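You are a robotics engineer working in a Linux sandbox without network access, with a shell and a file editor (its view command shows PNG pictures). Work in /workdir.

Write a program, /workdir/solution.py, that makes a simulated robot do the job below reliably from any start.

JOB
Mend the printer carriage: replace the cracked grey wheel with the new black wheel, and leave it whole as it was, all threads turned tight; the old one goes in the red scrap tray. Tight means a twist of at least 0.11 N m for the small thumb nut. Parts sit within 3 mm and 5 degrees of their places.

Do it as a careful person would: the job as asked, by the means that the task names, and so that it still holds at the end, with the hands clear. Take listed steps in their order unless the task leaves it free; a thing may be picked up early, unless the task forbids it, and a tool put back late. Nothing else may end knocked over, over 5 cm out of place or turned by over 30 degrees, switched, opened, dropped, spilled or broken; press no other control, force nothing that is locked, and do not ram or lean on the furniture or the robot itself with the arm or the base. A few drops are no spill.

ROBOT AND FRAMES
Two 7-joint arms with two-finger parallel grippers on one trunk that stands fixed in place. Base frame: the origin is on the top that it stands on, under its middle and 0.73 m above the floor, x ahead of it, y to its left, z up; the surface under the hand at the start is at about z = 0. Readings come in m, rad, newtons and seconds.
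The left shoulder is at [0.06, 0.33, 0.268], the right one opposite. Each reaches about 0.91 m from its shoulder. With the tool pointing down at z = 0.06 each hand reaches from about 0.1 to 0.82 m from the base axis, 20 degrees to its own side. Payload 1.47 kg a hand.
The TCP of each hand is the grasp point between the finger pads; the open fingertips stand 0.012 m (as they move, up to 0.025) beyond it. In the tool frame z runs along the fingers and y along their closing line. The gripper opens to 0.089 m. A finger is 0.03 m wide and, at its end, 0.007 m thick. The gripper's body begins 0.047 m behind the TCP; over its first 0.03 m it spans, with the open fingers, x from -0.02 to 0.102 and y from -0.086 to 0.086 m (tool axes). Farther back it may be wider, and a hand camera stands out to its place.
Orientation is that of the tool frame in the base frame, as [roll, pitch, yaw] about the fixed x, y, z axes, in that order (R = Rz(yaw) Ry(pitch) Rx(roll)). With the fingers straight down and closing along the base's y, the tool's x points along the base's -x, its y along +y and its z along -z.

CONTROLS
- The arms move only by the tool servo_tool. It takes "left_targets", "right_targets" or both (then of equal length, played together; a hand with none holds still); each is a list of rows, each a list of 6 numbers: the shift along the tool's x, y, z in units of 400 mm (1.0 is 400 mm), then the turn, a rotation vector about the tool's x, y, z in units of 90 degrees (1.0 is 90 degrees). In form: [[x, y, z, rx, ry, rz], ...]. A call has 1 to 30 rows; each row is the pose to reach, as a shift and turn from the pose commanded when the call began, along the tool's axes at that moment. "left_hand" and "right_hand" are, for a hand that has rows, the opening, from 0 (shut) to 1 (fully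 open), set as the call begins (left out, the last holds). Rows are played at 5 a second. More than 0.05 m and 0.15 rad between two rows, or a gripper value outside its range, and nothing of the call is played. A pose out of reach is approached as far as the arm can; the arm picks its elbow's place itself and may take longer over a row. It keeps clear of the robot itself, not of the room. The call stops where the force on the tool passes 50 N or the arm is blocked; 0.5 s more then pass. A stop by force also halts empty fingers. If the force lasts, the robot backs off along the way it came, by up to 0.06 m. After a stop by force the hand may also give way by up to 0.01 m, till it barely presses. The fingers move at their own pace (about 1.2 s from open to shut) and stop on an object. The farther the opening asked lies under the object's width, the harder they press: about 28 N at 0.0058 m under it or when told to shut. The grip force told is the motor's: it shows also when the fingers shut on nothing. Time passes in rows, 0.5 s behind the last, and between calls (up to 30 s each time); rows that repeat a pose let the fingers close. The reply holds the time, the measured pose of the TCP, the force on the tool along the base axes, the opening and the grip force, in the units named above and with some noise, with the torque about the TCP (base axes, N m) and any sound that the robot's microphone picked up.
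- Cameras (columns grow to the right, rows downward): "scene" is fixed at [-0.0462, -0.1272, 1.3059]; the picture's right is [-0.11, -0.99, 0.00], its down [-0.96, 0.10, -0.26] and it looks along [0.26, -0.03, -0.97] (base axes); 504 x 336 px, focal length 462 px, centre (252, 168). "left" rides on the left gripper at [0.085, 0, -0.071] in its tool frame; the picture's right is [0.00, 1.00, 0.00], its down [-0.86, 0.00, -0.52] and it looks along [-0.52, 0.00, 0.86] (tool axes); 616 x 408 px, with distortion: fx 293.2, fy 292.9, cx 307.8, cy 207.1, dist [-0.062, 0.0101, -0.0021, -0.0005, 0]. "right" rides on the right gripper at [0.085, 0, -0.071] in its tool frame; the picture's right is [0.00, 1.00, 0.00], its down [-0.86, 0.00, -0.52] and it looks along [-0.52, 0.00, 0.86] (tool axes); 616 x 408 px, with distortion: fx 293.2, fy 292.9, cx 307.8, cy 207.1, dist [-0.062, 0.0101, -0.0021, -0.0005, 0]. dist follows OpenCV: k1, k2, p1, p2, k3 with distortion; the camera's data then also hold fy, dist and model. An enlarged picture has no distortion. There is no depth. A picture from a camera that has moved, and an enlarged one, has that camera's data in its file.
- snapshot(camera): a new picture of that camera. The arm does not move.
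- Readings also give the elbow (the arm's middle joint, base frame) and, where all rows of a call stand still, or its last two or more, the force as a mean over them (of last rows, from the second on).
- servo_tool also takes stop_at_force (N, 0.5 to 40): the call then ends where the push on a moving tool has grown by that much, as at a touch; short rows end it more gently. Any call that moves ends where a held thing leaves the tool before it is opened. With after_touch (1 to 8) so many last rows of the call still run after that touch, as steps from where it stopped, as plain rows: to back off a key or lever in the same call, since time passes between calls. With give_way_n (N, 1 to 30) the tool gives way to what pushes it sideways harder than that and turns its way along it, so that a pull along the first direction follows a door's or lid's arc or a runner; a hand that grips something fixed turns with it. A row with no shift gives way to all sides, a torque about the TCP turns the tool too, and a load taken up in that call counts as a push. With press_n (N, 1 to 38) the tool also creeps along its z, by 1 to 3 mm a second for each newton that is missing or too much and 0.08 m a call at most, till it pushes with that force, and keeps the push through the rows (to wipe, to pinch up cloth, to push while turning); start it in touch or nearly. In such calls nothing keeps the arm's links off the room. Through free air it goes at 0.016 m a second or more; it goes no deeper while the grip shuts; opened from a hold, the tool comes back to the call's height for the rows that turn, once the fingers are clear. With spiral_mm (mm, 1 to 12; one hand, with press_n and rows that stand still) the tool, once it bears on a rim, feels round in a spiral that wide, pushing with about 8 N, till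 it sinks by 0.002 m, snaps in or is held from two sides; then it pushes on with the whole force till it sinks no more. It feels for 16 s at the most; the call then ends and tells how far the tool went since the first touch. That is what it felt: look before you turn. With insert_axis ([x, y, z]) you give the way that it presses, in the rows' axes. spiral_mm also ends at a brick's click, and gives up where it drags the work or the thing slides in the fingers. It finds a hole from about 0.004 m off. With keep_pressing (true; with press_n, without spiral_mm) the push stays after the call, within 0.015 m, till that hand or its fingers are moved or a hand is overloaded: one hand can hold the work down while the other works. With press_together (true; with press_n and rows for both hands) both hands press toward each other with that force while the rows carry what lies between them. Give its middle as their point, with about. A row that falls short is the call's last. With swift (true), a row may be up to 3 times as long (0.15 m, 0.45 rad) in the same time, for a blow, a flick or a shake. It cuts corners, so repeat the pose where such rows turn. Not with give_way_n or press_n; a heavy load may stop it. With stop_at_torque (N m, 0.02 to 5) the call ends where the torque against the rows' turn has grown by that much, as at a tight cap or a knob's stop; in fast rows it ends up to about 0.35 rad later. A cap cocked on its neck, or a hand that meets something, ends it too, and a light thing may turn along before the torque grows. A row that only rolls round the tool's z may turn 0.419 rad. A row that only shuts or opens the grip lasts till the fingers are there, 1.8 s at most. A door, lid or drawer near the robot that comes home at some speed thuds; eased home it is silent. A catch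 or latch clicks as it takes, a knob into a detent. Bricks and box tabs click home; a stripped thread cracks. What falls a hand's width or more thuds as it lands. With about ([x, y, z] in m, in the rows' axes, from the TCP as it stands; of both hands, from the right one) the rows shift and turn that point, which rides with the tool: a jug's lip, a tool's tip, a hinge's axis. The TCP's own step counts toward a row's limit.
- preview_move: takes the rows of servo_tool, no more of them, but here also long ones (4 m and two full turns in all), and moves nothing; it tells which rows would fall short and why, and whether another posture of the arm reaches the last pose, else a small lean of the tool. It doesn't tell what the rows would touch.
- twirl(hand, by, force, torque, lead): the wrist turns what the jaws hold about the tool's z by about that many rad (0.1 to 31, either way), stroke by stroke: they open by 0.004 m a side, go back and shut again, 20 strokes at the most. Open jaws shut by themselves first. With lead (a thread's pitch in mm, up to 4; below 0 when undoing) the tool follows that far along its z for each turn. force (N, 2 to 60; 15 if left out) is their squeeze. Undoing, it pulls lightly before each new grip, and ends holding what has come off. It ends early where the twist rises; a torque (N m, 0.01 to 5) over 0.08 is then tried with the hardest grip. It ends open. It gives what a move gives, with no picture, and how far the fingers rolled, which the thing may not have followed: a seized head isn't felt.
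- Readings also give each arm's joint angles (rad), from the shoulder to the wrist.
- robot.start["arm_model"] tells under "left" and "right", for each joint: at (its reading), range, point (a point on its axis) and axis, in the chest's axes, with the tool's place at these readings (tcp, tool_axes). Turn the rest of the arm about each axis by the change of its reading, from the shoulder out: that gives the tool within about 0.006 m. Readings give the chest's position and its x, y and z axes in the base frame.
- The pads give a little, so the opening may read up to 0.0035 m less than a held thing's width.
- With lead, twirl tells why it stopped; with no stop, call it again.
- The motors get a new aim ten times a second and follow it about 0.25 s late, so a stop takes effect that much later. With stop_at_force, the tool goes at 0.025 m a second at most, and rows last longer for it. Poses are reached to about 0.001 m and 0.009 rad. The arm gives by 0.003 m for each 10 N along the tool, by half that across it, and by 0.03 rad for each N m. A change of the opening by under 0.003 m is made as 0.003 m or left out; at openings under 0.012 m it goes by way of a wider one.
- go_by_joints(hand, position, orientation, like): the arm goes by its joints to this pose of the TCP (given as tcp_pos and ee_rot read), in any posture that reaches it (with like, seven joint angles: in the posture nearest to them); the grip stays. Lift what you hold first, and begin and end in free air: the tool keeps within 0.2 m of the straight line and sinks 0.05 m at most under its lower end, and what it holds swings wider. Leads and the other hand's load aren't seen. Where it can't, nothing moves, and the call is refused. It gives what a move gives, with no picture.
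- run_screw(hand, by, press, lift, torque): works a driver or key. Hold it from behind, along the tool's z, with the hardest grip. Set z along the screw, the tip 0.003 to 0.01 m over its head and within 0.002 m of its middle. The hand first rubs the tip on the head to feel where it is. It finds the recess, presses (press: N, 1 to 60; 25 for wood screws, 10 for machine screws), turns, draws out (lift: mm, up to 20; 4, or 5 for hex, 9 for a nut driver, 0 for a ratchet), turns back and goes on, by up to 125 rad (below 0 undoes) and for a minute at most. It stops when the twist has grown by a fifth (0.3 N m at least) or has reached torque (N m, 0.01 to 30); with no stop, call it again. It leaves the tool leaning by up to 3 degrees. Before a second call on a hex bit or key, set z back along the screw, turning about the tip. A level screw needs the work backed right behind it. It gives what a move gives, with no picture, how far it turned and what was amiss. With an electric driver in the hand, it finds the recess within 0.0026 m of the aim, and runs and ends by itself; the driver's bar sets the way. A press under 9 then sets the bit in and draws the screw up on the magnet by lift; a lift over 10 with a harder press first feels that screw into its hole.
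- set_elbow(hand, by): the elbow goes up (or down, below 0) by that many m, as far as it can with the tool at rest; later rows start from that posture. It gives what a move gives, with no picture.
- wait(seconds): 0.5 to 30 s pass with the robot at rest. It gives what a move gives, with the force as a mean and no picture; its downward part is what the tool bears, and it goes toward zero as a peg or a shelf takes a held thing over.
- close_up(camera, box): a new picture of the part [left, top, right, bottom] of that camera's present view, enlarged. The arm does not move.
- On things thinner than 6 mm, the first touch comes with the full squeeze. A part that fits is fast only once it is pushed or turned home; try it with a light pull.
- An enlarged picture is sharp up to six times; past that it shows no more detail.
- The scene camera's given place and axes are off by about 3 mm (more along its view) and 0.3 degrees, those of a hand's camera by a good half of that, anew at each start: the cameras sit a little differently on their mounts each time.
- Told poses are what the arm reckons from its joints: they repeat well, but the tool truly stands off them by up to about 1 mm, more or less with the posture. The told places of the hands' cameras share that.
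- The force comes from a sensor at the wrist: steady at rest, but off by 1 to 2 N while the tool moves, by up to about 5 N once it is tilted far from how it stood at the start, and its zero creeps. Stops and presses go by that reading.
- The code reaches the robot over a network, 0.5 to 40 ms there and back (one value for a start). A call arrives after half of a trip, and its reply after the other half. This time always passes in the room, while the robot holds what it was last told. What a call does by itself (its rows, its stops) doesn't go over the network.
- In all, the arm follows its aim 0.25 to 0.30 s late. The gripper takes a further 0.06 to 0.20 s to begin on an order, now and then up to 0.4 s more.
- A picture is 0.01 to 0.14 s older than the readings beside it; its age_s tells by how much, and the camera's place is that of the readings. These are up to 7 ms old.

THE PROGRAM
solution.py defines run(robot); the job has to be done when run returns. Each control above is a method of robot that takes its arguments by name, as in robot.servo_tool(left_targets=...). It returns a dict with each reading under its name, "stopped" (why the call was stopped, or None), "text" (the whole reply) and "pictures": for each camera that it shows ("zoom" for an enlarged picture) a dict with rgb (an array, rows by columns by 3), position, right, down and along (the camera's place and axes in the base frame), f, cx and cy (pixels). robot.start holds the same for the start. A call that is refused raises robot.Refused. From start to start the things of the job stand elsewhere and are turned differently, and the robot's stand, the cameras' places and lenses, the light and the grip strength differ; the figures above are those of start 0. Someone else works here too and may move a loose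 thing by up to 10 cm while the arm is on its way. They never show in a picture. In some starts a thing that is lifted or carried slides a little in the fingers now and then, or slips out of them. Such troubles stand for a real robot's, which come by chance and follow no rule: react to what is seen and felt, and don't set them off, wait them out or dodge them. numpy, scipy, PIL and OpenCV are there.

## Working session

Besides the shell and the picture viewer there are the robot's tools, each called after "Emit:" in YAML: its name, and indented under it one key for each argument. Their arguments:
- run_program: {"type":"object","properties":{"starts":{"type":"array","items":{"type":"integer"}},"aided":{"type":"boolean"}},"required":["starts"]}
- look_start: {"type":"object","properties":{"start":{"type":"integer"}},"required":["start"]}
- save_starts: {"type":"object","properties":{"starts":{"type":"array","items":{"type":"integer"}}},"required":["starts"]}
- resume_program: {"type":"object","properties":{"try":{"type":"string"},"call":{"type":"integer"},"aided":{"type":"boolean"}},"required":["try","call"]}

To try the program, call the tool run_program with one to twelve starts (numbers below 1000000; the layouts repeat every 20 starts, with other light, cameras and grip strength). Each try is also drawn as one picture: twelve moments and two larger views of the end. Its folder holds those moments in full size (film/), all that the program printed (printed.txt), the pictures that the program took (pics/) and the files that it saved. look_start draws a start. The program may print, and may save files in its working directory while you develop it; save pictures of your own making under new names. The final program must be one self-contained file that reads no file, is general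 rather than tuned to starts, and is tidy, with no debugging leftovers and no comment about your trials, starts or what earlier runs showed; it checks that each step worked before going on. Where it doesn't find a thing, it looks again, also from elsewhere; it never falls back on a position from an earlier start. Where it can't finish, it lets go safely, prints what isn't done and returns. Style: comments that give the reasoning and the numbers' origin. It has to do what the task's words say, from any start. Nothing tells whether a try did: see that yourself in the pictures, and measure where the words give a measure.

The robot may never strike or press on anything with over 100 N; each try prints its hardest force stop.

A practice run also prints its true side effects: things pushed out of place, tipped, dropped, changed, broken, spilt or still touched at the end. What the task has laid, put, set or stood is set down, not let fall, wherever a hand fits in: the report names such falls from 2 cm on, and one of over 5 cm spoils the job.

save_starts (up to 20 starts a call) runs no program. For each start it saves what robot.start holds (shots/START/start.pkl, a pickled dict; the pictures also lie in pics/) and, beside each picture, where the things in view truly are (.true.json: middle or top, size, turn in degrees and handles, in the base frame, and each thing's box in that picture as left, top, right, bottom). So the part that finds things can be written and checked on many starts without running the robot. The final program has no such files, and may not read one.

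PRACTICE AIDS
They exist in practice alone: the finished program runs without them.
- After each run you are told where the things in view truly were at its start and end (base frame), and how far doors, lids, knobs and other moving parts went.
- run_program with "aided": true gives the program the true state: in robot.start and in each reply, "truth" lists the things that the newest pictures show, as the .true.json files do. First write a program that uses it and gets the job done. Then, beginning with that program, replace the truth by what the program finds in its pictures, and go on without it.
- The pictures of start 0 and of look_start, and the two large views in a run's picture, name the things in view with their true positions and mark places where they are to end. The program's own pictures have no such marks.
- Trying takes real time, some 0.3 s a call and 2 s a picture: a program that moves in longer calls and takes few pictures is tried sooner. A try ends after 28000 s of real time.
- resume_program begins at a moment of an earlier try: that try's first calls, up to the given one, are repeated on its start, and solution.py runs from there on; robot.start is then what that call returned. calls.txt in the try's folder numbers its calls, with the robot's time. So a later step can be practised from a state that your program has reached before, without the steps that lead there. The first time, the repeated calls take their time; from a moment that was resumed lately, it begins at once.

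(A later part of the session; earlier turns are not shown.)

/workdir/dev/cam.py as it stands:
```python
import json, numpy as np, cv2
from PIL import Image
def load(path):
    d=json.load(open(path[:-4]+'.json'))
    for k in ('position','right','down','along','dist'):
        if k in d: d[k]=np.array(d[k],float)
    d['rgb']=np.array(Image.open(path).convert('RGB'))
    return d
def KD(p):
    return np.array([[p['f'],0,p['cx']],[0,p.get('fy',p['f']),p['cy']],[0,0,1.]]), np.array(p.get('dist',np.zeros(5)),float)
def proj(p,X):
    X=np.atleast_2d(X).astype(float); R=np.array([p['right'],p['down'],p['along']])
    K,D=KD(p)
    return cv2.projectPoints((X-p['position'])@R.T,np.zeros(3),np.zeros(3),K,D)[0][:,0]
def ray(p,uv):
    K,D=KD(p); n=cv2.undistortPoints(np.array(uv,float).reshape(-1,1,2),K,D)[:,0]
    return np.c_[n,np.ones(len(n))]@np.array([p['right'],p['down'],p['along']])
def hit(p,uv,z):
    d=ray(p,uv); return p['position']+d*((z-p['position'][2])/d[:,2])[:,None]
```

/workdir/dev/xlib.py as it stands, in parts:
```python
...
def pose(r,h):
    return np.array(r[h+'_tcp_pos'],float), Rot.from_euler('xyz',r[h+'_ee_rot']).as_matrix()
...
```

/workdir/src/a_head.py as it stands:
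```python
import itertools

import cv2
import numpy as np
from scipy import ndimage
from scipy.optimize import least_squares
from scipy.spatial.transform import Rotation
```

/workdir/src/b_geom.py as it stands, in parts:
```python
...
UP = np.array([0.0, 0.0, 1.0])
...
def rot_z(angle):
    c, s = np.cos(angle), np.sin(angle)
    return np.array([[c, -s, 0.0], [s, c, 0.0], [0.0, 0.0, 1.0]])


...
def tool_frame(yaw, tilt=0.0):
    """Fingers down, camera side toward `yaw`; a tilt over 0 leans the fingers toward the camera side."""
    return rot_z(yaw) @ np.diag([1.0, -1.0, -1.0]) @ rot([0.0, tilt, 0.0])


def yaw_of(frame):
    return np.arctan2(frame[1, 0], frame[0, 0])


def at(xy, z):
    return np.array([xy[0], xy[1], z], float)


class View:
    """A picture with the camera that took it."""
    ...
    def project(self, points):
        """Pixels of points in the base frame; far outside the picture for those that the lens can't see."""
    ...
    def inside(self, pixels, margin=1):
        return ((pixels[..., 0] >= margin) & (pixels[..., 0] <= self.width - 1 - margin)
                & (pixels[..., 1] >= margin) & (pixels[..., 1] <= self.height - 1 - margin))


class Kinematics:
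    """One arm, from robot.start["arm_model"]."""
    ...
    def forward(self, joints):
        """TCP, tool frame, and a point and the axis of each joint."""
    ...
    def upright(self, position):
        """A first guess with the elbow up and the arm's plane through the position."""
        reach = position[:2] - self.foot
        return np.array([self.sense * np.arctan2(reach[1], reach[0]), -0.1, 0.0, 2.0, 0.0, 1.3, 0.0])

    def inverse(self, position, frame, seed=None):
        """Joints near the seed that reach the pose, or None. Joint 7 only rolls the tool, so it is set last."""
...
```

View /tmp/m.png

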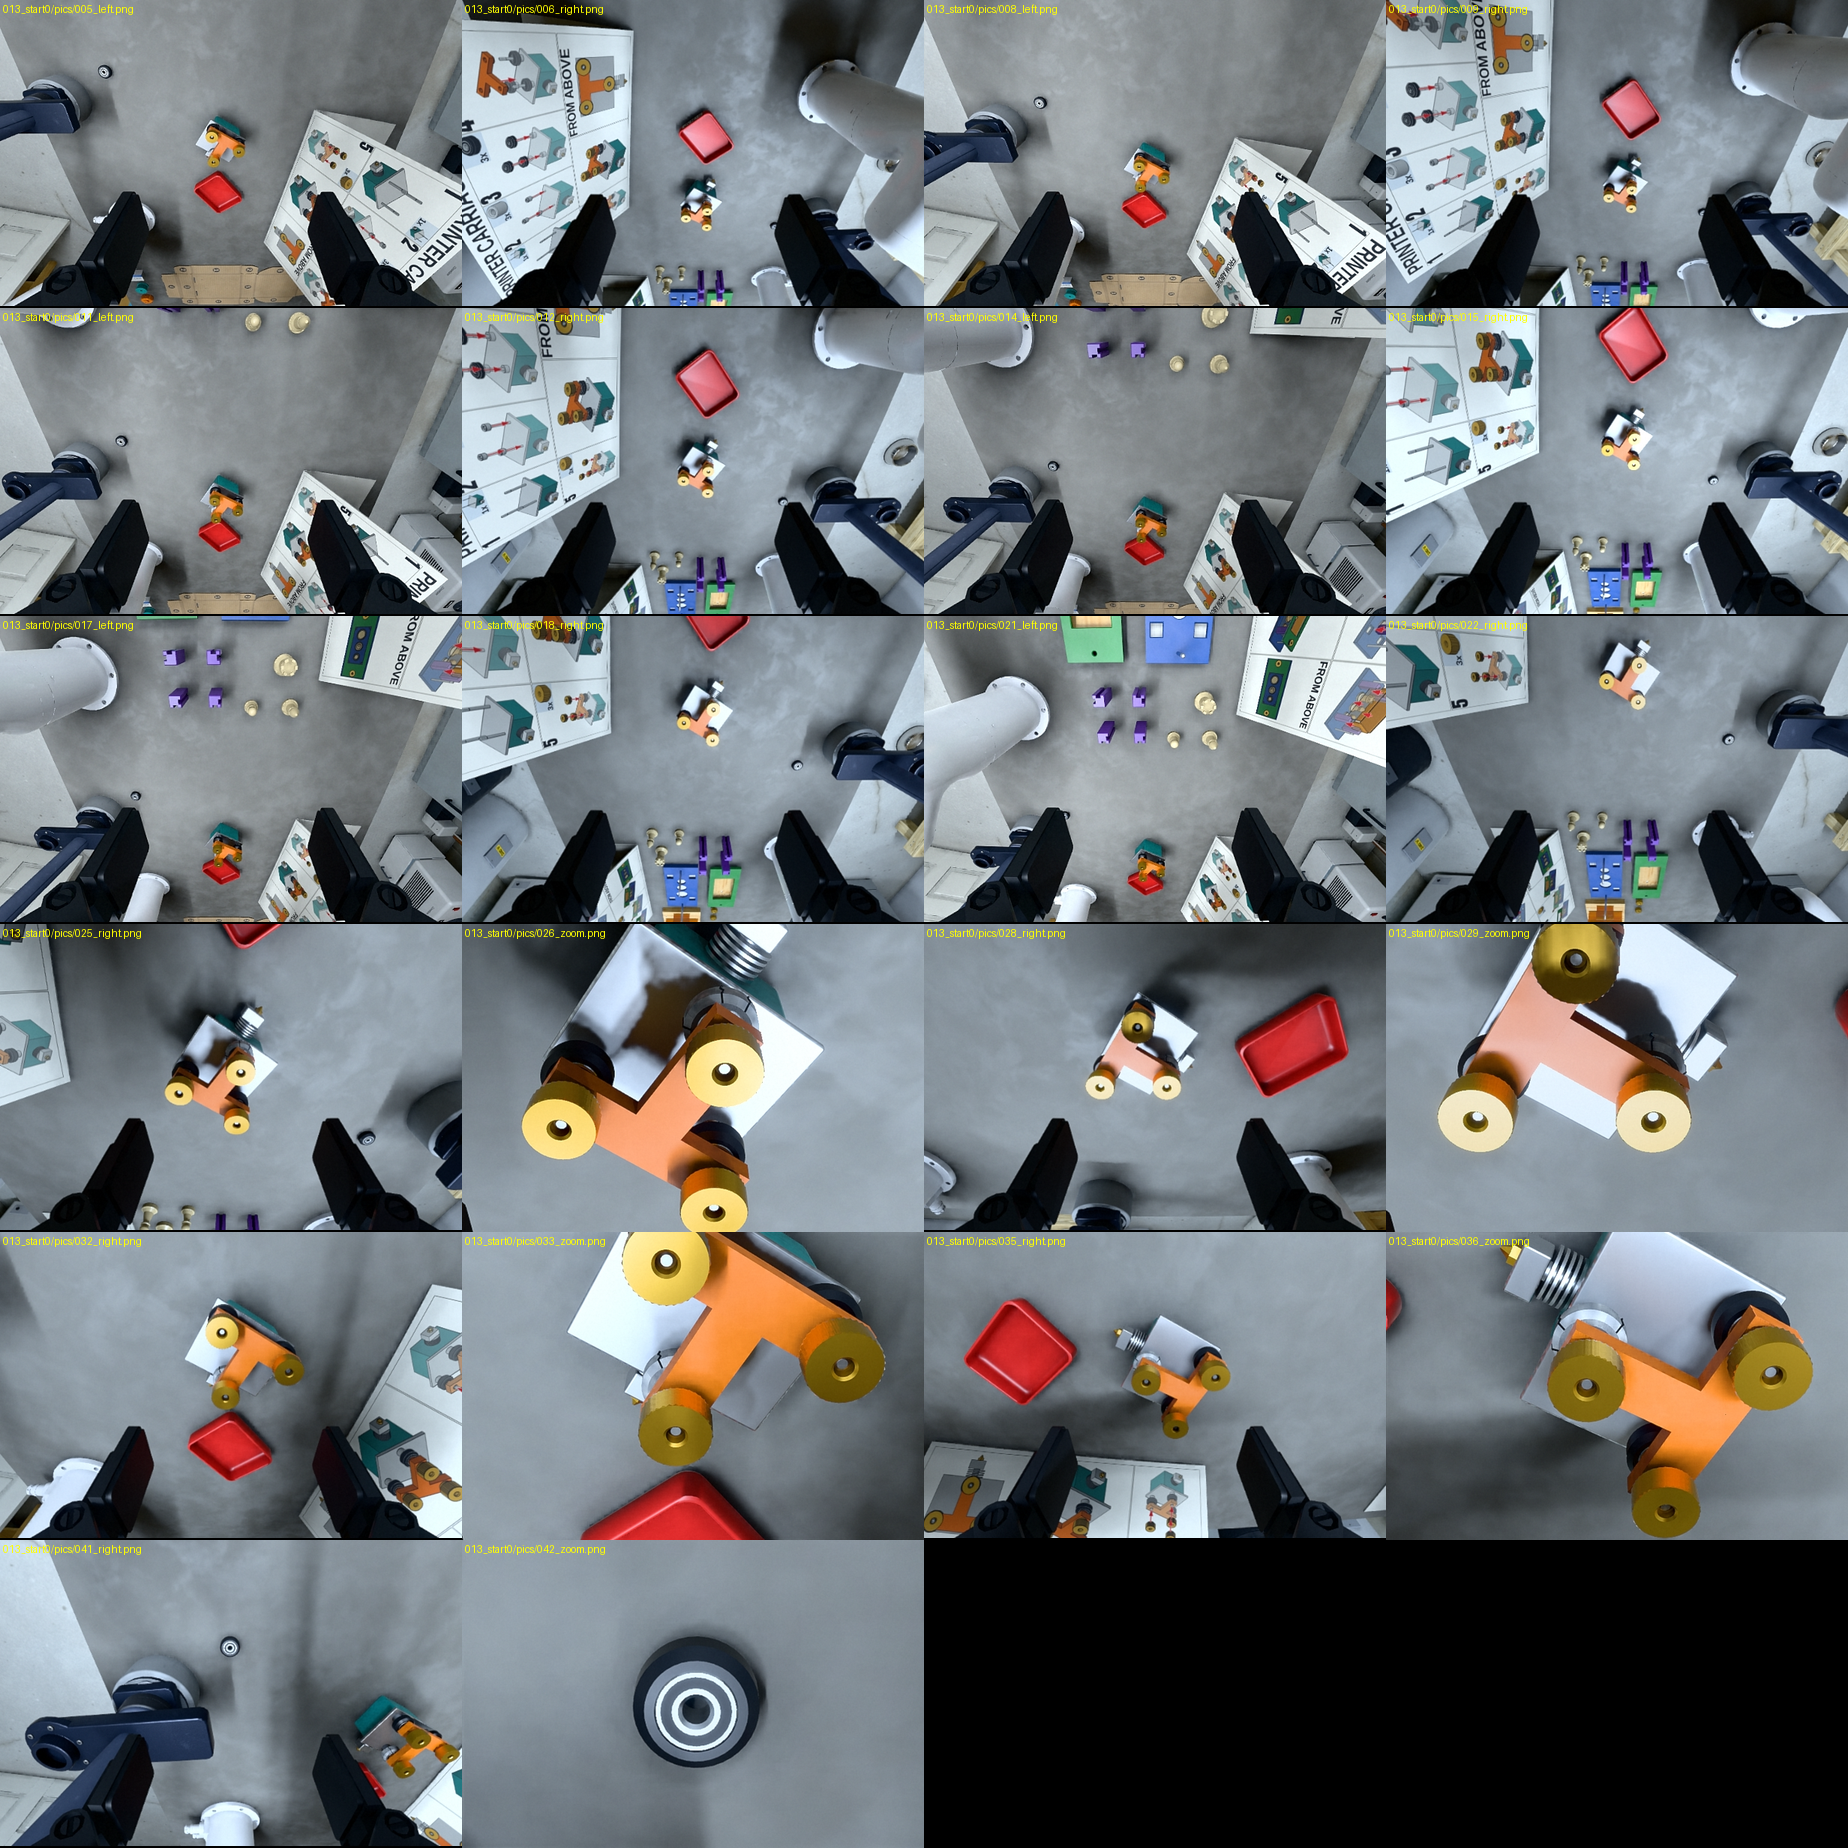

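```bash
cd /workdir; cat dev/e5.py | head -40; ls runs/006_start10/pics/*.png | xargs -n1 basename | tr '\n' ' '; cut -c1-200 runs/006_start10/printed.txt | head -20
```

```text
def run(robot):
    b=B(robot)
    # side views of the left hand from the scene camera
    b.move('left',[0.33,0.0,0.20],down(np.pi),grip=0.03/0.089)
    b.call('close_up',camera='scene',box=[70,20,280,160])
    b.move('left',[0.33,0.0,0.20],down(np.pi/2))
    b.call('close_up',camera='scene',box=[70,20,280,160])
    b.move('left',[0.33,0.0,0.20],down(np.pi/2),grip=0.9)
    b.call('close_up',camera='scene',box=[70,20,280,160])
    b.call('close_up',camera='scene',box=[290,130,504,336])
    b.call('close_up',camera='scene',box=[210,160,300,230])
000_left.png 000_right.png 000_scene.png 002_zoom.png 004_zoom.png 007_zoom.png 008_zoom.png 009_zoom.png 
```

```bash
cd /workdir; cat > src/c_room.py <<'EOF'

# ----------------------------------------------------------------------------
# Clearances
# ----------------------------------------------------------------------------

FULL_OPEN = 0.089


def tip_length(width):
    """How far the fingertips stand beyond the TCP: they swing back as the gripper opens."""
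    return float(np.interp(width, [0.04, 0.062, 0.08, FULL_OPEN], [0.025, 0.021, 0.0155, 0.012]))


def hand_boxes(width):
    """The hand as boxes (low corner, high corner) in its tool frame; the first two are the finger ends."""
    half, knuckle = width / 2, 0.064 + 0.25 * width
    boxes = [((-0.015, half, -0.005), (0.015, half + 0.010, tip_length(width))),
             ((-0.015, -half - 0.010, -0.005), (0.015, -half, tip_length(width))),
             ((-0.016, -half - 0.022, -0.030), (0.016, -half, -0.005)),
             ((-0.016, half, -0.030), (0.016, half + 0.022, -0.005)),
             ((-0.018, -knuckle, -0.090), (0.018, knuckle, -0.030)),
             ((-0.028, -0.055, -0.080), (0.028, 0.055, -0.042)),     # body
             ((-0.038, -0.055, -0.150), (0.038, 0.055, -0.080)),
             ((-0.056, -0.025, -0.118), (-0.03, 0.025, -0.082)),     # box on its back
             ((0.030, -0.012, -0.125), (0.085, 0.012, -0.085)),      # camera stalk
             ((0.070, -0.018, -0.100), (0.106, 0.018, -0.066))]      # camera
    return np.array(boxes)
EOF
cat > dev/ov2.py <<'EOF'
import sys; sys.path.insert(0,'dev')
from cam import load
from PIL import Image
for f in 'a_head b_geom c_room'.split(): exec(open(f'src/{f}.py').read())
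out=[]
for n,yaw,w in (('002',np.pi,0.03),('004',np.pi/2,0.03),('007',np.pi/2,0.08)):
    v=View(load(f'runs/006_start10/pics/{n}_zoom.png')); sc=1.5; im=cv2.resize(v.rgb,None,fx=sc,fy=sc)
    R=tool_frame(yaw); p=np.array([0.33,0,0.2])
    for lo,hi in hand_boxes(w):
        C=np.array(list(itertools.product(*zip(lo,hi)))); U=v.project(p+C@R.T)*sc
        cv2.polylines(im,[cv2.convexHull(U.astype(np.int32))],True,(255,0,0),1)
    out.append(im)
Image.fromarray(np.vstack([np.hstack(out[:2]),np.hstack([out[2],out[2]*0])])).save('/tmp/m.png')
EOF
python dev/ov2.py
```

```text
(no output)
```

View /tmp/m.png

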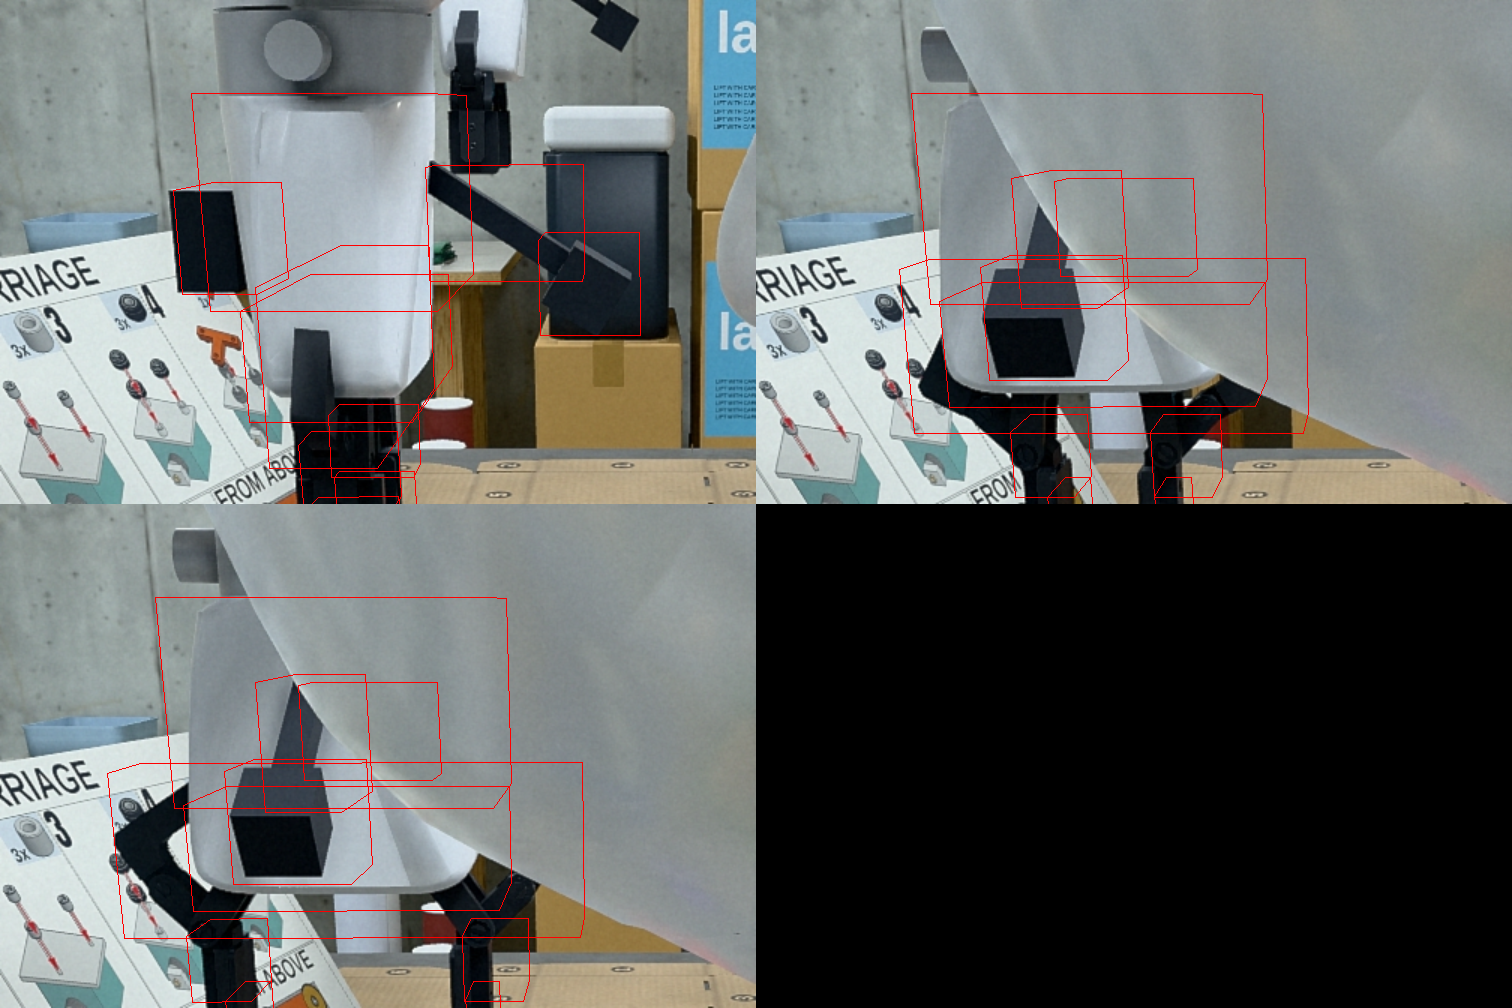

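```bash
cd /workdir; cat > dev/lib.py <<'EOF'
import sys,glob,os,json,pickle,time; sys.path.insert(0,'/workdir/dev')
from cam import load
from PIL import Image
for f in sorted(glob.glob('/workdir/src/[a-m]_*.py')): exec(compile(open(f).read(),f,'exec'))
RUNS={int(d.split('start')[1]):d for d in glob.glob('/workdir/runs/01[34]_start*')}
def pics(k,pat='*'): return [f for f in sorted(glob.glob(RUNS[k]+f'/pics/{pat}.png')) if not os.path.basename(f).startswith('000')]
def things(k): return json.load(open(f'/workdir/shots/{k}/pics/000_scene.true.json'))['things']
def start(k): return pickle.load(open(f'/workdir/shots/{k}/start.pkl','rb'))
def grid(ims,cols,path='/tmp/m.png'):
    h=max(i.shape[0] for i in ims); w=max(i.shape[1] for i in ims); M=np.zeros((h*((len(ims)+cols-1)//cols),w*cols,3),np.uint8)
    for k,i in enumerate(ims): M[k//cols*h:k//cols*h+i.shape[0],k%cols*w:k%cols*w+i.shape[1]]=i if i.ndim==3 else i[...,None]
    Image.fromarray(M).save(path)
EOF
cat > dev/t1.py <<'EOF'
exec(open('/workdir/dev/lib.py').read())
out=[]
fs=[pics(0)[i] for i in (0,2,7,9)]+[pics(0)[-2],pics(11)[12]]
for z in (0.11,0.125):
  for f in fs:
    v=View(load(f)); X,Y=np.meshgrid(np.arange(-0.02,0.13,0.0005),np.arange(0.075,-0.075,-0.0005))
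    U=v.project(np.stack([X,Y,X*0+z],-1)).astype(np.float32)
    im=cv2.remap(v.rgb,U[...,0],U[...,1],cv2.INTER_CUBIC); im=(255*(im/255)**0.6).astype(np.uint8)
    for x in (0.06,0.08): im[:,int((x+0.02)/0.0005)]=(255,255,0)
    for y in (-0.03,0.03): im[int((0.075-y)/0.0005)]=(255,255,0)
    out.append(im)
grid(out,6)
EOF
python dev/t1.py
```

```text
(no output)
```

View /tmp/m.png

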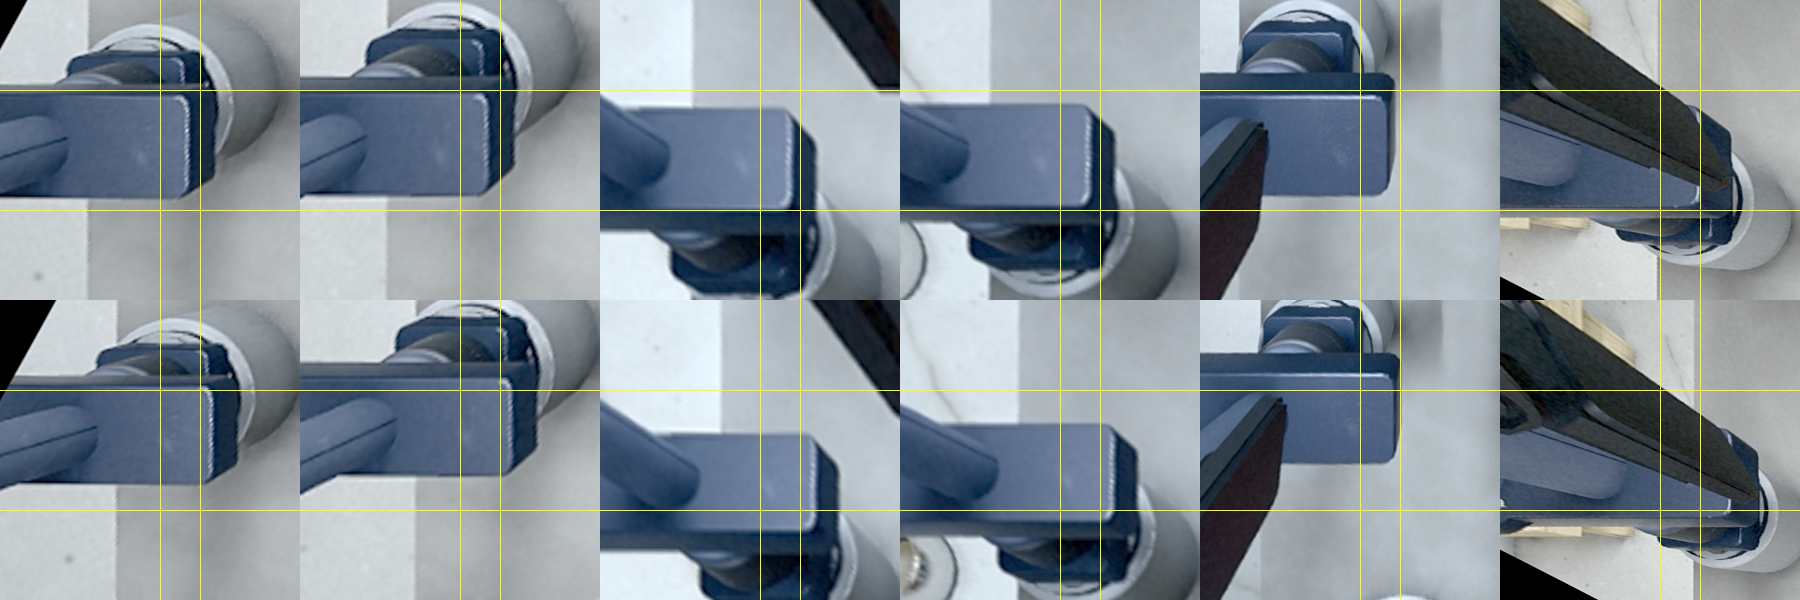

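```bash
cd /workdir; grep -o "\[[-0-9., ]*\] \[(" runs/011_start0/printed.txt | head -4; grep -o "\] \[[-0-9., ]*\]$" runs/011_start0/printed.txt | head; cat > src/c_room.py <<'EOF'

# ----------------------------------------------------------------------------
# Clearances: the hand as boxes, the arm as balls, the room as a distance field
# ----------------------------------------------------------------------------

FULL_OPEN = 0.089
MAP_LOW, MAP_CELL, MAP_SHAPE = np.array([-0.05, -0.65, 0.0]), 0.01, (85, 130, 36)


def tip_length(width):
    """How far the fingertips stand beyond the TCP: they swing back as the gripper opens."""
    return float(np.interp(width, [0.04, 0.062, 0.08, FULL_OPEN], [0.025, 0.021, 0.0155, 0.012]))


@functools.lru_cache(None)
def hand_shape(width):
    """The hand's boxes (low and high corner, tool frame) and points on their faces; sizes as seen from the side."""
    half, knuckle, tip = width / 2, 0.064 + 0.25 * width, tip_length(width)
    boxes = np.array([
        ((-0.015, half, -0.005), (0.015, half + 0.010, tip)),         # finger ends
        ((-0.015, -half - 0.010, -0.005), (0.015, -half, tip)),
        ((-0.016, half, -0.030), (0.016, half + 0.022, -0.005)),      # finger roots
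        ((-0.016, -half - 0.022, -0.030), (0.016, -half, -0.005)),
        ((-0.012, -knuckle, -0.085), (0.012, knuckle, -0.034)),       # knuckles
        ((-0.028, -0.055, -0.080), (0.028, 0.055, -0.042)),           # body
        ((-0.038, -0.055, -0.180), (0.038, 0.055, -0.080)),
        ((-0.056, -0.022, -0.118), (-0.030, 0.022, -0.082)),          # box on its back
        ((0.030, -0.008, -0.125), (0.085, 0.008, -0.088)),            # camera stalk
        ((0.072, -0.015, -0.100), (0.104, 0.015, -0.070))])           # camera
    points = []
    for low, high in boxes:
        ticks = [np.linspace(a, b, int(np.ceil((b - a) / 0.016)) + 1) for a, b in zip(low, high)]
        lattice = np.array(list(itertools.product(*ticks)))
        points.append(lattice[((lattice == low) | (lattice == high)).any(1)])
    return boxes, np.vstack(points)


def box_gap(points, low, high):
    """Distance from points to a box along the axes, below 0 inside."""
    out = np.maximum(low - points, points - high)
    return np.linalg.norm(np.maximum(out, 0), axis=-1) + np.minimum(out.max(-1), 0)


def rod_gap(points, a, b, radius):
    a, b = np.asarray(a, float), np.asarray(b, float)
    along = np.clip((points - a) @ (b - a) / ((b - a) @ (b - a)), 0, 1)
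    return np.linalg.norm(points - a - along[:, None] * (b - a), axis=1) - radius


def ball_gap(points, centres, radii):
    return (cdist(points, centres) - radii).min(1)


class Stance:
    """The space that an arm takes up at given joint angles and opening."""

    def __init__(self, kinematics, joints, width):
        self.joints = np.array(joints)
        self.position, self.frame, at_joint, axes = kinematics.forward(joints)
        self.boxes, local = hand_shape(round(float(width), 3))
        self.points = self.position + local @ self.frame.T
        self.fingers = local[:, 2] > -0.02
        # The links are 0.1 m thick; the shoulder, elbow and wrist housings bulge along their axes.
        shoulder, elbow, wrist, behind = at_joint[1], at_joint[3], at_joint[5], -self.frame[:, 2]
        upper = at_joint[2] - shoulder
        bend = wrist + axes[4] * ((elbow - wrist) @ axes[4])
        trunk = [(at(shoulder, z), 0.052) for z in np.arange(0.02, shoulder[2], 0.035)]
        trunk += [(shoulder + k * upper + side * axes[1], 0.055) for k in (0, 0.2, 0.4) for side in (-0.065, 0, 0.065)]
        trunk += [(shoulder + k * upper, 0.055) for k in (0.6, 0.8)]
        limb = [(elbow + side * axes[3], 0.055) for side in (-0.055, 0.055)]
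        limb += [(bend + k * (wrist - bend), 0.06) for k in np.linspace(0, 0.85, 7)]
        limb += [(wrist + side * axes[5], 0.047) for side in (-0.04, 0.04)]
        limb += [(self.position + k * behind, 0.046) for k in (0.18, 0.21, 0.24, 0.27)]
        self.centres, self.radii = (np.array(x) for x in zip(*trunk, *limb))
        self.trunk = len(trunk)

    def gap_to(self, points):
        """Distance from points to this arm and its hand."""
        local = (points - self.position) @ self.frame
        to_hand = box_gap(local[:, None], self.boxes[:, 0], self.boxes[:, 1]).min(1)
        return np.minimum(to_hand, ball_gap(points, self.centres, self.radii))

    def gap_to_arm(self, other):
        hand = other.gap_to(self.points).min()
        if hand < 0.03:
            hand = min(hand, self.gap_to(other.points).min())
        return min(hand, (other.gap_to(self.centres) - self.radii).min())

    def gap_to_self(self):
        """From the hand and its wrist to the column and the upper arm."""
        centres, radii = self.centres[:self.trunk], self.radii[:self.trunk]
        return min(ball_gap(self.points, centres, radii).min(),
                   (ball_gap(self.centres[-6:], centres, radii) - self.radii[-6:]).min())


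class Room:
    """What the arms keep clear of: the top, the robot's mast, a height map, and the job's things as boxes."""

    def __init__(self, heights):
        self.heights = heights
        levels = (np.arange(MAP_SHAPE[2]) + 0.5) * MAP_CELL
        empty = levels > heights[..., None]
        empty[0, 0, 0] = False  # a distance field needs one filled cell
        self.field = (ndimage.distance_transform_edt(empty) - 0.5) * MAP_CELL
        self.things = {}  # name: (place, yaw, low corner, high corner)

    def gap_to(self, points, skip=()):
        cells = (points - MAP_LOW) / MAP_CELL - 0.5
        beyond = np.linalg.norm(cells - np.clip(cells, 0, np.array(MAP_SHAPE) - 1), axis=1) * MAP_CELL
        gaps = [np.hypot(ndimage.map_coordinates(self.field, cells.T, order=1, mode="nearest"), beyond),
                # The mast between the arms: its foot, its flat head and the pole that leans back from it.
                np.maximum(np.hypot(points[:, 0], points[:, 1]) - 0.052, points[:, 2] - 0.09),
                box_gap(points, np.array([-0.13, -0.026, 0.085]), np.array([0.076, 0.026, 0.109])),
                rod_gap(points, (-0.005, 0, 0.11), (-0.20, 0, 0.70), 0.028)]
        for name, (place, yaw, low, high) in self.things.items():
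            if name not in skip:
                gaps.append(box_gap((points - at(place, 0)) @ rot_z(yaw), np.array(low), np.array(high)))
        return np.min(gaps, axis=0)

    def gap(self, stance, skip=()):
        """The least clearance of an arm. Its fingers may come down to the top; nothing else may."""
        centres, radii = stance.centres[stance.trunk:], stance.radii[stance.trunk:]
        return min(self.gap_to(stance.points, skip).min(), (self.gap_to(centres) - radii).min(),
                   stance.points[~stance.fingers, 2].min(), (centres[:, 2] - radii).min(), stance.gap_to_self())
EOF
sed -i 's/^import itertools/import functools\nimport itertools/; s/^from scipy.spatial.transform/from scipy.spatial.distance import cdist\nfrom scipy.spatial.transform/' src/a_head.py
cat > src/d_parts.py <<'EOF'

# ----------------------------------------------------------------------------
# The parts. Sizes are in m, measured in close-ups. The carriage's frame has its origin under the
# stud at the foot of the T-shaped back plate, x along the T's bar and y toward that bar.
# ----------------------------------------------------------------------------

STUDS = np.array([[0.0, 0.0], [-0.028, 0.042], [0.028, 0.042]])
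STUD_TOP = 0.088
DECK_MIDDLE, DECK_HALF, DECK_Z = np.array([0.0, 0.021]), np.array([0.040, 0.031]), 0.044
WHEEL_RADIUS, WHEEL_HEIGHT, WHEEL_SEAT = 0.012, 0.010, 0.054
PLATE_HEIGHT, PLATE_SEAT = 0.012, 0.064
PLATE_OUTLINE = np.array([[-0.009, -0.009], [0.009, -0.009], [0.009, 0.033], [0.037, 0.033],
                          [0.037, 0.051], [-0.037, 0.051], [-0.037, 0.033], [-0.009, 0.033]])
NUT_RADIUS, NUT_HEIGHT, NUT_SEAT = 0.011, 0.014, 0.0765
TRAY_HALF, TRAY_HEIGHT, TRAY_FLOOR = np.array([0.040, 0.050]), 0.024, 0.004


def placed(pose, local):
    """Points of a thing's own x-y plane in the base's, for the pose (x, y, yaw)."""
    return pose[:2] + np.asarray(local) @ rot_z(pose[2])[:2, :2].T
EOF
cat > src/h_plan.py <<'EOF'

# ----------------------------------------------------------------------------
# Who holds, who turns, and from where
# ----------------------------------------------------------------------------

TIP_ABOVE = 0.003  # fingertips end this far over a part's underside, clear of what it rests on
NUT_GRIP_Z = NUT_SEAT + TIP_ABOVE + tip_length(2 * NUT_RADIUS)
NUT_OPEN = 0.032
ROLLS = np.linspace(-2.8, 2.8, 57)  # joint 7 ends at 3.05 rad, and the arm swings its elbow before that
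WRENCH_ROLL = 0.6  # a nut goes from snug to tight in 0.2 rad, so three times that is room enough


def with_roll(joints, roll):
    return np.r_[joints[:6], roll]


def longest_run(clear):
    """First and last of the ROLLS in the longest stretch that is clear."""
    labels, count = ndimage.label(clear)
    if not count:
        return 0.0, 0.0
    run = ROLLS[labels == np.argmax(np.bincount(labels)[1:]) + 1]
    return run[0], run[-1]


def hold_pose(carriage, side, slope):
    """Where a hand pinches the deck's edges from one of its four sides, sloping down toward it, camera below.

    That way all of the hand stays behind its fingertips, and the other hand gets at every nut.
    """
    inward = rot_z(side * np.pi / 2)[:2, 0]
    depth, width = abs(inward) @ DECK_HALF, 2 * abs(inward[::-1]) @ DECK_HALF
    # The pads' upper corners overlap the deck by 0.012 m, at its height.
    ahead = tip_length(width) * np.cos(slope) + 0.015 * np.sin(slope)
    below = tip_length(width) * np.sin(slope) - 0.015 * np.cos(slope)
    position = at(placed(carriage, DECK_MIDDLE - inward * (depth - 0.012 + ahead)), DECK_Z + 0.001 + below)
    frame = tool_frame(carriage[2] + side * np.pi / 2 + np.pi, slope - np.pi / 2)
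    return position, frame, width


def plan_holds(room, kinematics, carriage):
    """All ways to hold the carriage with one hand while the other wrenches each nut, with their clearances."""
    plans = []
    for holder, worker in itertools.permutations(kinematics):
        over = [kinematics[worker].inverse(at(xy, NUT_GRIP_Z), tool_frame(0)) for xy in placed(carriage, STUDS)]
        if any(joints is None for joints in over):
            continue
        stances = [[Stance(kinematics[worker], with_roll(joints, r), NUT_OPEN) for r in ROLLS] for joints in over]
        alone = np.array([[room.gap(s, ["carriage"]) for s in row] for row in stances])
        stroke = min(np.diff(longest_run(row > 0.01))[0] for row in alone)
        for side, slope in itertools.product(range(4), np.radians([42, 50])):
            position, frame, width = hold_pose(carriage, side, slope)
            ready = position - 0.04 * frame[:, 2] + 0.03 * UP
            for swivel, flip in itertools.product((0.0, -0.8, 0.8), (0.0, -2.0, 2.0)):
                seed = kinematics[holder].upright(position - 0.25 * frame[:, 2]) + [-swivel, 0, swivel, 0, flip, 0, 0]
                joints = kinematics[holder].inverse(position, frame, seed)
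                before = None if joints is None else kinematics[holder].inverse(ready, frame, joints)
                # Joint 6 near 0 lines up joints 5 and 7, and small moves would swing the wrist.
                if before is None or max(abs(joints[6]), abs(before[6]), abs(joints[4])) > 2.85 or joints[5] < 0.25:
                    continue
                if any(np.abs(joints - p["joints"]).max() < 0.25 and p["slope"] == slope for p in plans):
                    continue
                held = Stance(kinematics[holder], joints, FULL_OPEN)
                gap = min(room.gap(s, ["carriage"]) for s in (held, Stance(kinematics[holder], before, FULL_OPEN)))
                yaws, window = [], int(round(WRENCH_ROLL / (ROLLS[1] - ROLLS[0]))) + 1
                for row, free in zip(stances, alone):
                    if gap < 0.004:
                        break
                    gaps = np.minimum(free, [s.gap_to_arm(held) for s in row])
                    worst = ndimage.minimum_filter1d(gaps, window, mode="constant", cval=-1)
                    best = np.argmax(np.minimum(worst, 0.03) - 0.001 * np.abs(ROLLS))
                    gap = min(gap, worst[best])
                    yaws.append(yaw_of(row[best].frame) - carriage[2])
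                plans.append(dict(holder=holder, worker=worker, side=side, slope=slope, joints=joints,
                                  before=before, yaws=yaws, gap=gap, stroke=stroke))
    return [p for p in plans if p["gap"] >= 0.004 and p["stroke"] > 1.0]
EOF
cat > dev/truthroom.py <<'EOF'
def truth_room(T):
    H=np.zeros(MAP_SHAPE[:2]); G=np.stack(np.meshgrid(*[MAP_LOW[i]+(np.arange(MAP_SHAPE[i])+0.5)*MAP_CELL for i in (0,1)],indexing='ij'),-1)
    for t in T:
        if 'centre' not in t or 'size' not in t: continue
        L=(G-t['centre'][:2])@rot_z(np.radians(t['yaw']))[:2,:2]; s=np.array(t['size'])
        m=(np.abs(L)<s[:2]/2+0.007).all(-1)
        if t['name']=='leaflet': H=np.maximum(H,m*np.minimum(0.27,(L[...,1]+s[1]/2+0.012)*1.75))
        elif t['name'].startswith(('resin','corner')): H=np.maximum(H,m*0.075)
    room=Room(H)
    head=[t for t in T if t['name']=='print head'][0]; yaw=np.radians(head['yaw'])
    car=np.r_[placed(np.r_[head['centre'][:2],yaw],[0,-0.0107]),yaw]
    room.things['carriage']=(car[:2],yaw,(-0.04,-0.04,0),(0.04,0.054,0.096))
    tray=[t for t in T if t['name']=='red scrap tray' and 'top' in t][0]
    room.things['tray']=(np.array(tray['top'][:2]),np.radians(tray['yaw']),(-0.04,-0.05,0),(0.04,0.05,0.024))
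    w=[t for t in T if t['name']=='black wheel' and t['centre'][2]<0.02][0]
    room.things['new wheel']=(np.array(w['centre'][:2]),0,(-0.012,-0.012,0),(0.012,0.012,0.01))
    return room,car
EOF
cat > dev/t2.py <<'EOF'
exec(open('/workdir/dev/lib.py').read()); exec(open('/workdir/dev/truthroom.py').read())
for k in map(int,sys.argv[1:]):
    s=start(k); K={h:Kinematics(s,h) for h in ('left','right')}; room,car=truth_room(things(k)); t=time.time()
    P=plan_holds(room,K,car); best={}
    for p in P:
        key=(p['holder'][0],p['side'])
        if key not in best or p['gap']>best[key]['gap']: best[key]=p
    print(k,round(time.time()-t,1),len(P),[(*key,int(np.degrees(p['slope'])+.5),round(float(p['gap'])*1000),round(float(p['stroke']),1)) for key,p in best.items()])
EOF
python dev/t2.py $(seq 0 9) > /tmp/a & python dev/t2.py $(seq 10 19) > /tmp/b; wait; cat /tmp/a /tmp/b
```

```text
[] [(
[0.428, -0.257, 0.354, 2.683, 0.138, 0.703, 1.429] [(
] [1.019, -0.335, -0.248, 2.642, -0.11, 0.827, -2.522]
] [1.018, -0.3, -0.25, 2.662, -0.106, 0.773, -2.522]
0 17.3 7 [('l', 0, 42, 10, 5.6), ('r', 0, 42, 10, 5.6)]
1 10.4 1 [('l', 2, 42, 10, 5.6)]
2 8.3 11 [('l', 1, 42, 8, 5.6), ('l', 2, 42, 10, 5.6), ('r', 2, 42, 8, 5.6)]
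3 11.8 12 [('l', 0, 42, 10, 5.6), ('l', 1, 42, 8, 5.6), ('l', 2, 42, 10, 5.6), ('r', 1, 42, 8, 5.6)]
4 3.7 1 [('r', 2, 42, 7, 5.6)]
5 8.0 2 [('l', 0, 42, 10, 5.6)]
6 8.9 7 [('l', 1, 42, 8, 5.6), ('r', 1, 42, 7, 5.6)]
7 12.1 2 [('r', 3, 42, 7, 5.6)]
8 8.6 4 [('l', 0, 42, 10, 5.6), ('r', 0, 42, 10, 5.6)]
9 6.9 6 [('l', 1, 42, 8, 5.6), ('l', 2, 42, 10, 5.6), ('r', 2, 42, 10, 5.6)]
10 4.5 0 []
11 5.8 4 [('l', 3, 42, 7, 5.6)]
12 10.1 3 [('l', 0, 42, 10, 5.6), ('l', 1, 42, 8, 5.6), ('r', 0, 42, 4, 5.6)]
13 16.7 1 [('r', 3, 42, 6, 5.6)]
14 7.0 0 []
15 7.8 6 [('l', 0, 42, 8, 5.6), ('r', 2, 42, 10, 5.6)]
16 8.3 1 [('l', 3, 42, 6, 5.6)]
17 7.0 7 [('l', 1, 42, 8, 5.6), ('l', 2, 42, 10, 5.6), ('r', 1, 42, 8, 5.6)]
18 15.7 18 [('l', 0, 42, 10, 5.6), ('l', 1, 42, 8, 5.6), ('r', 1, 42, 9, 5.6), ('r', 2, 42, 10, 5.6)]
19 10.0 9 [('l', 0, 42, 10, 5.6), ('r', 2, 42, 5, 5.6)]
```

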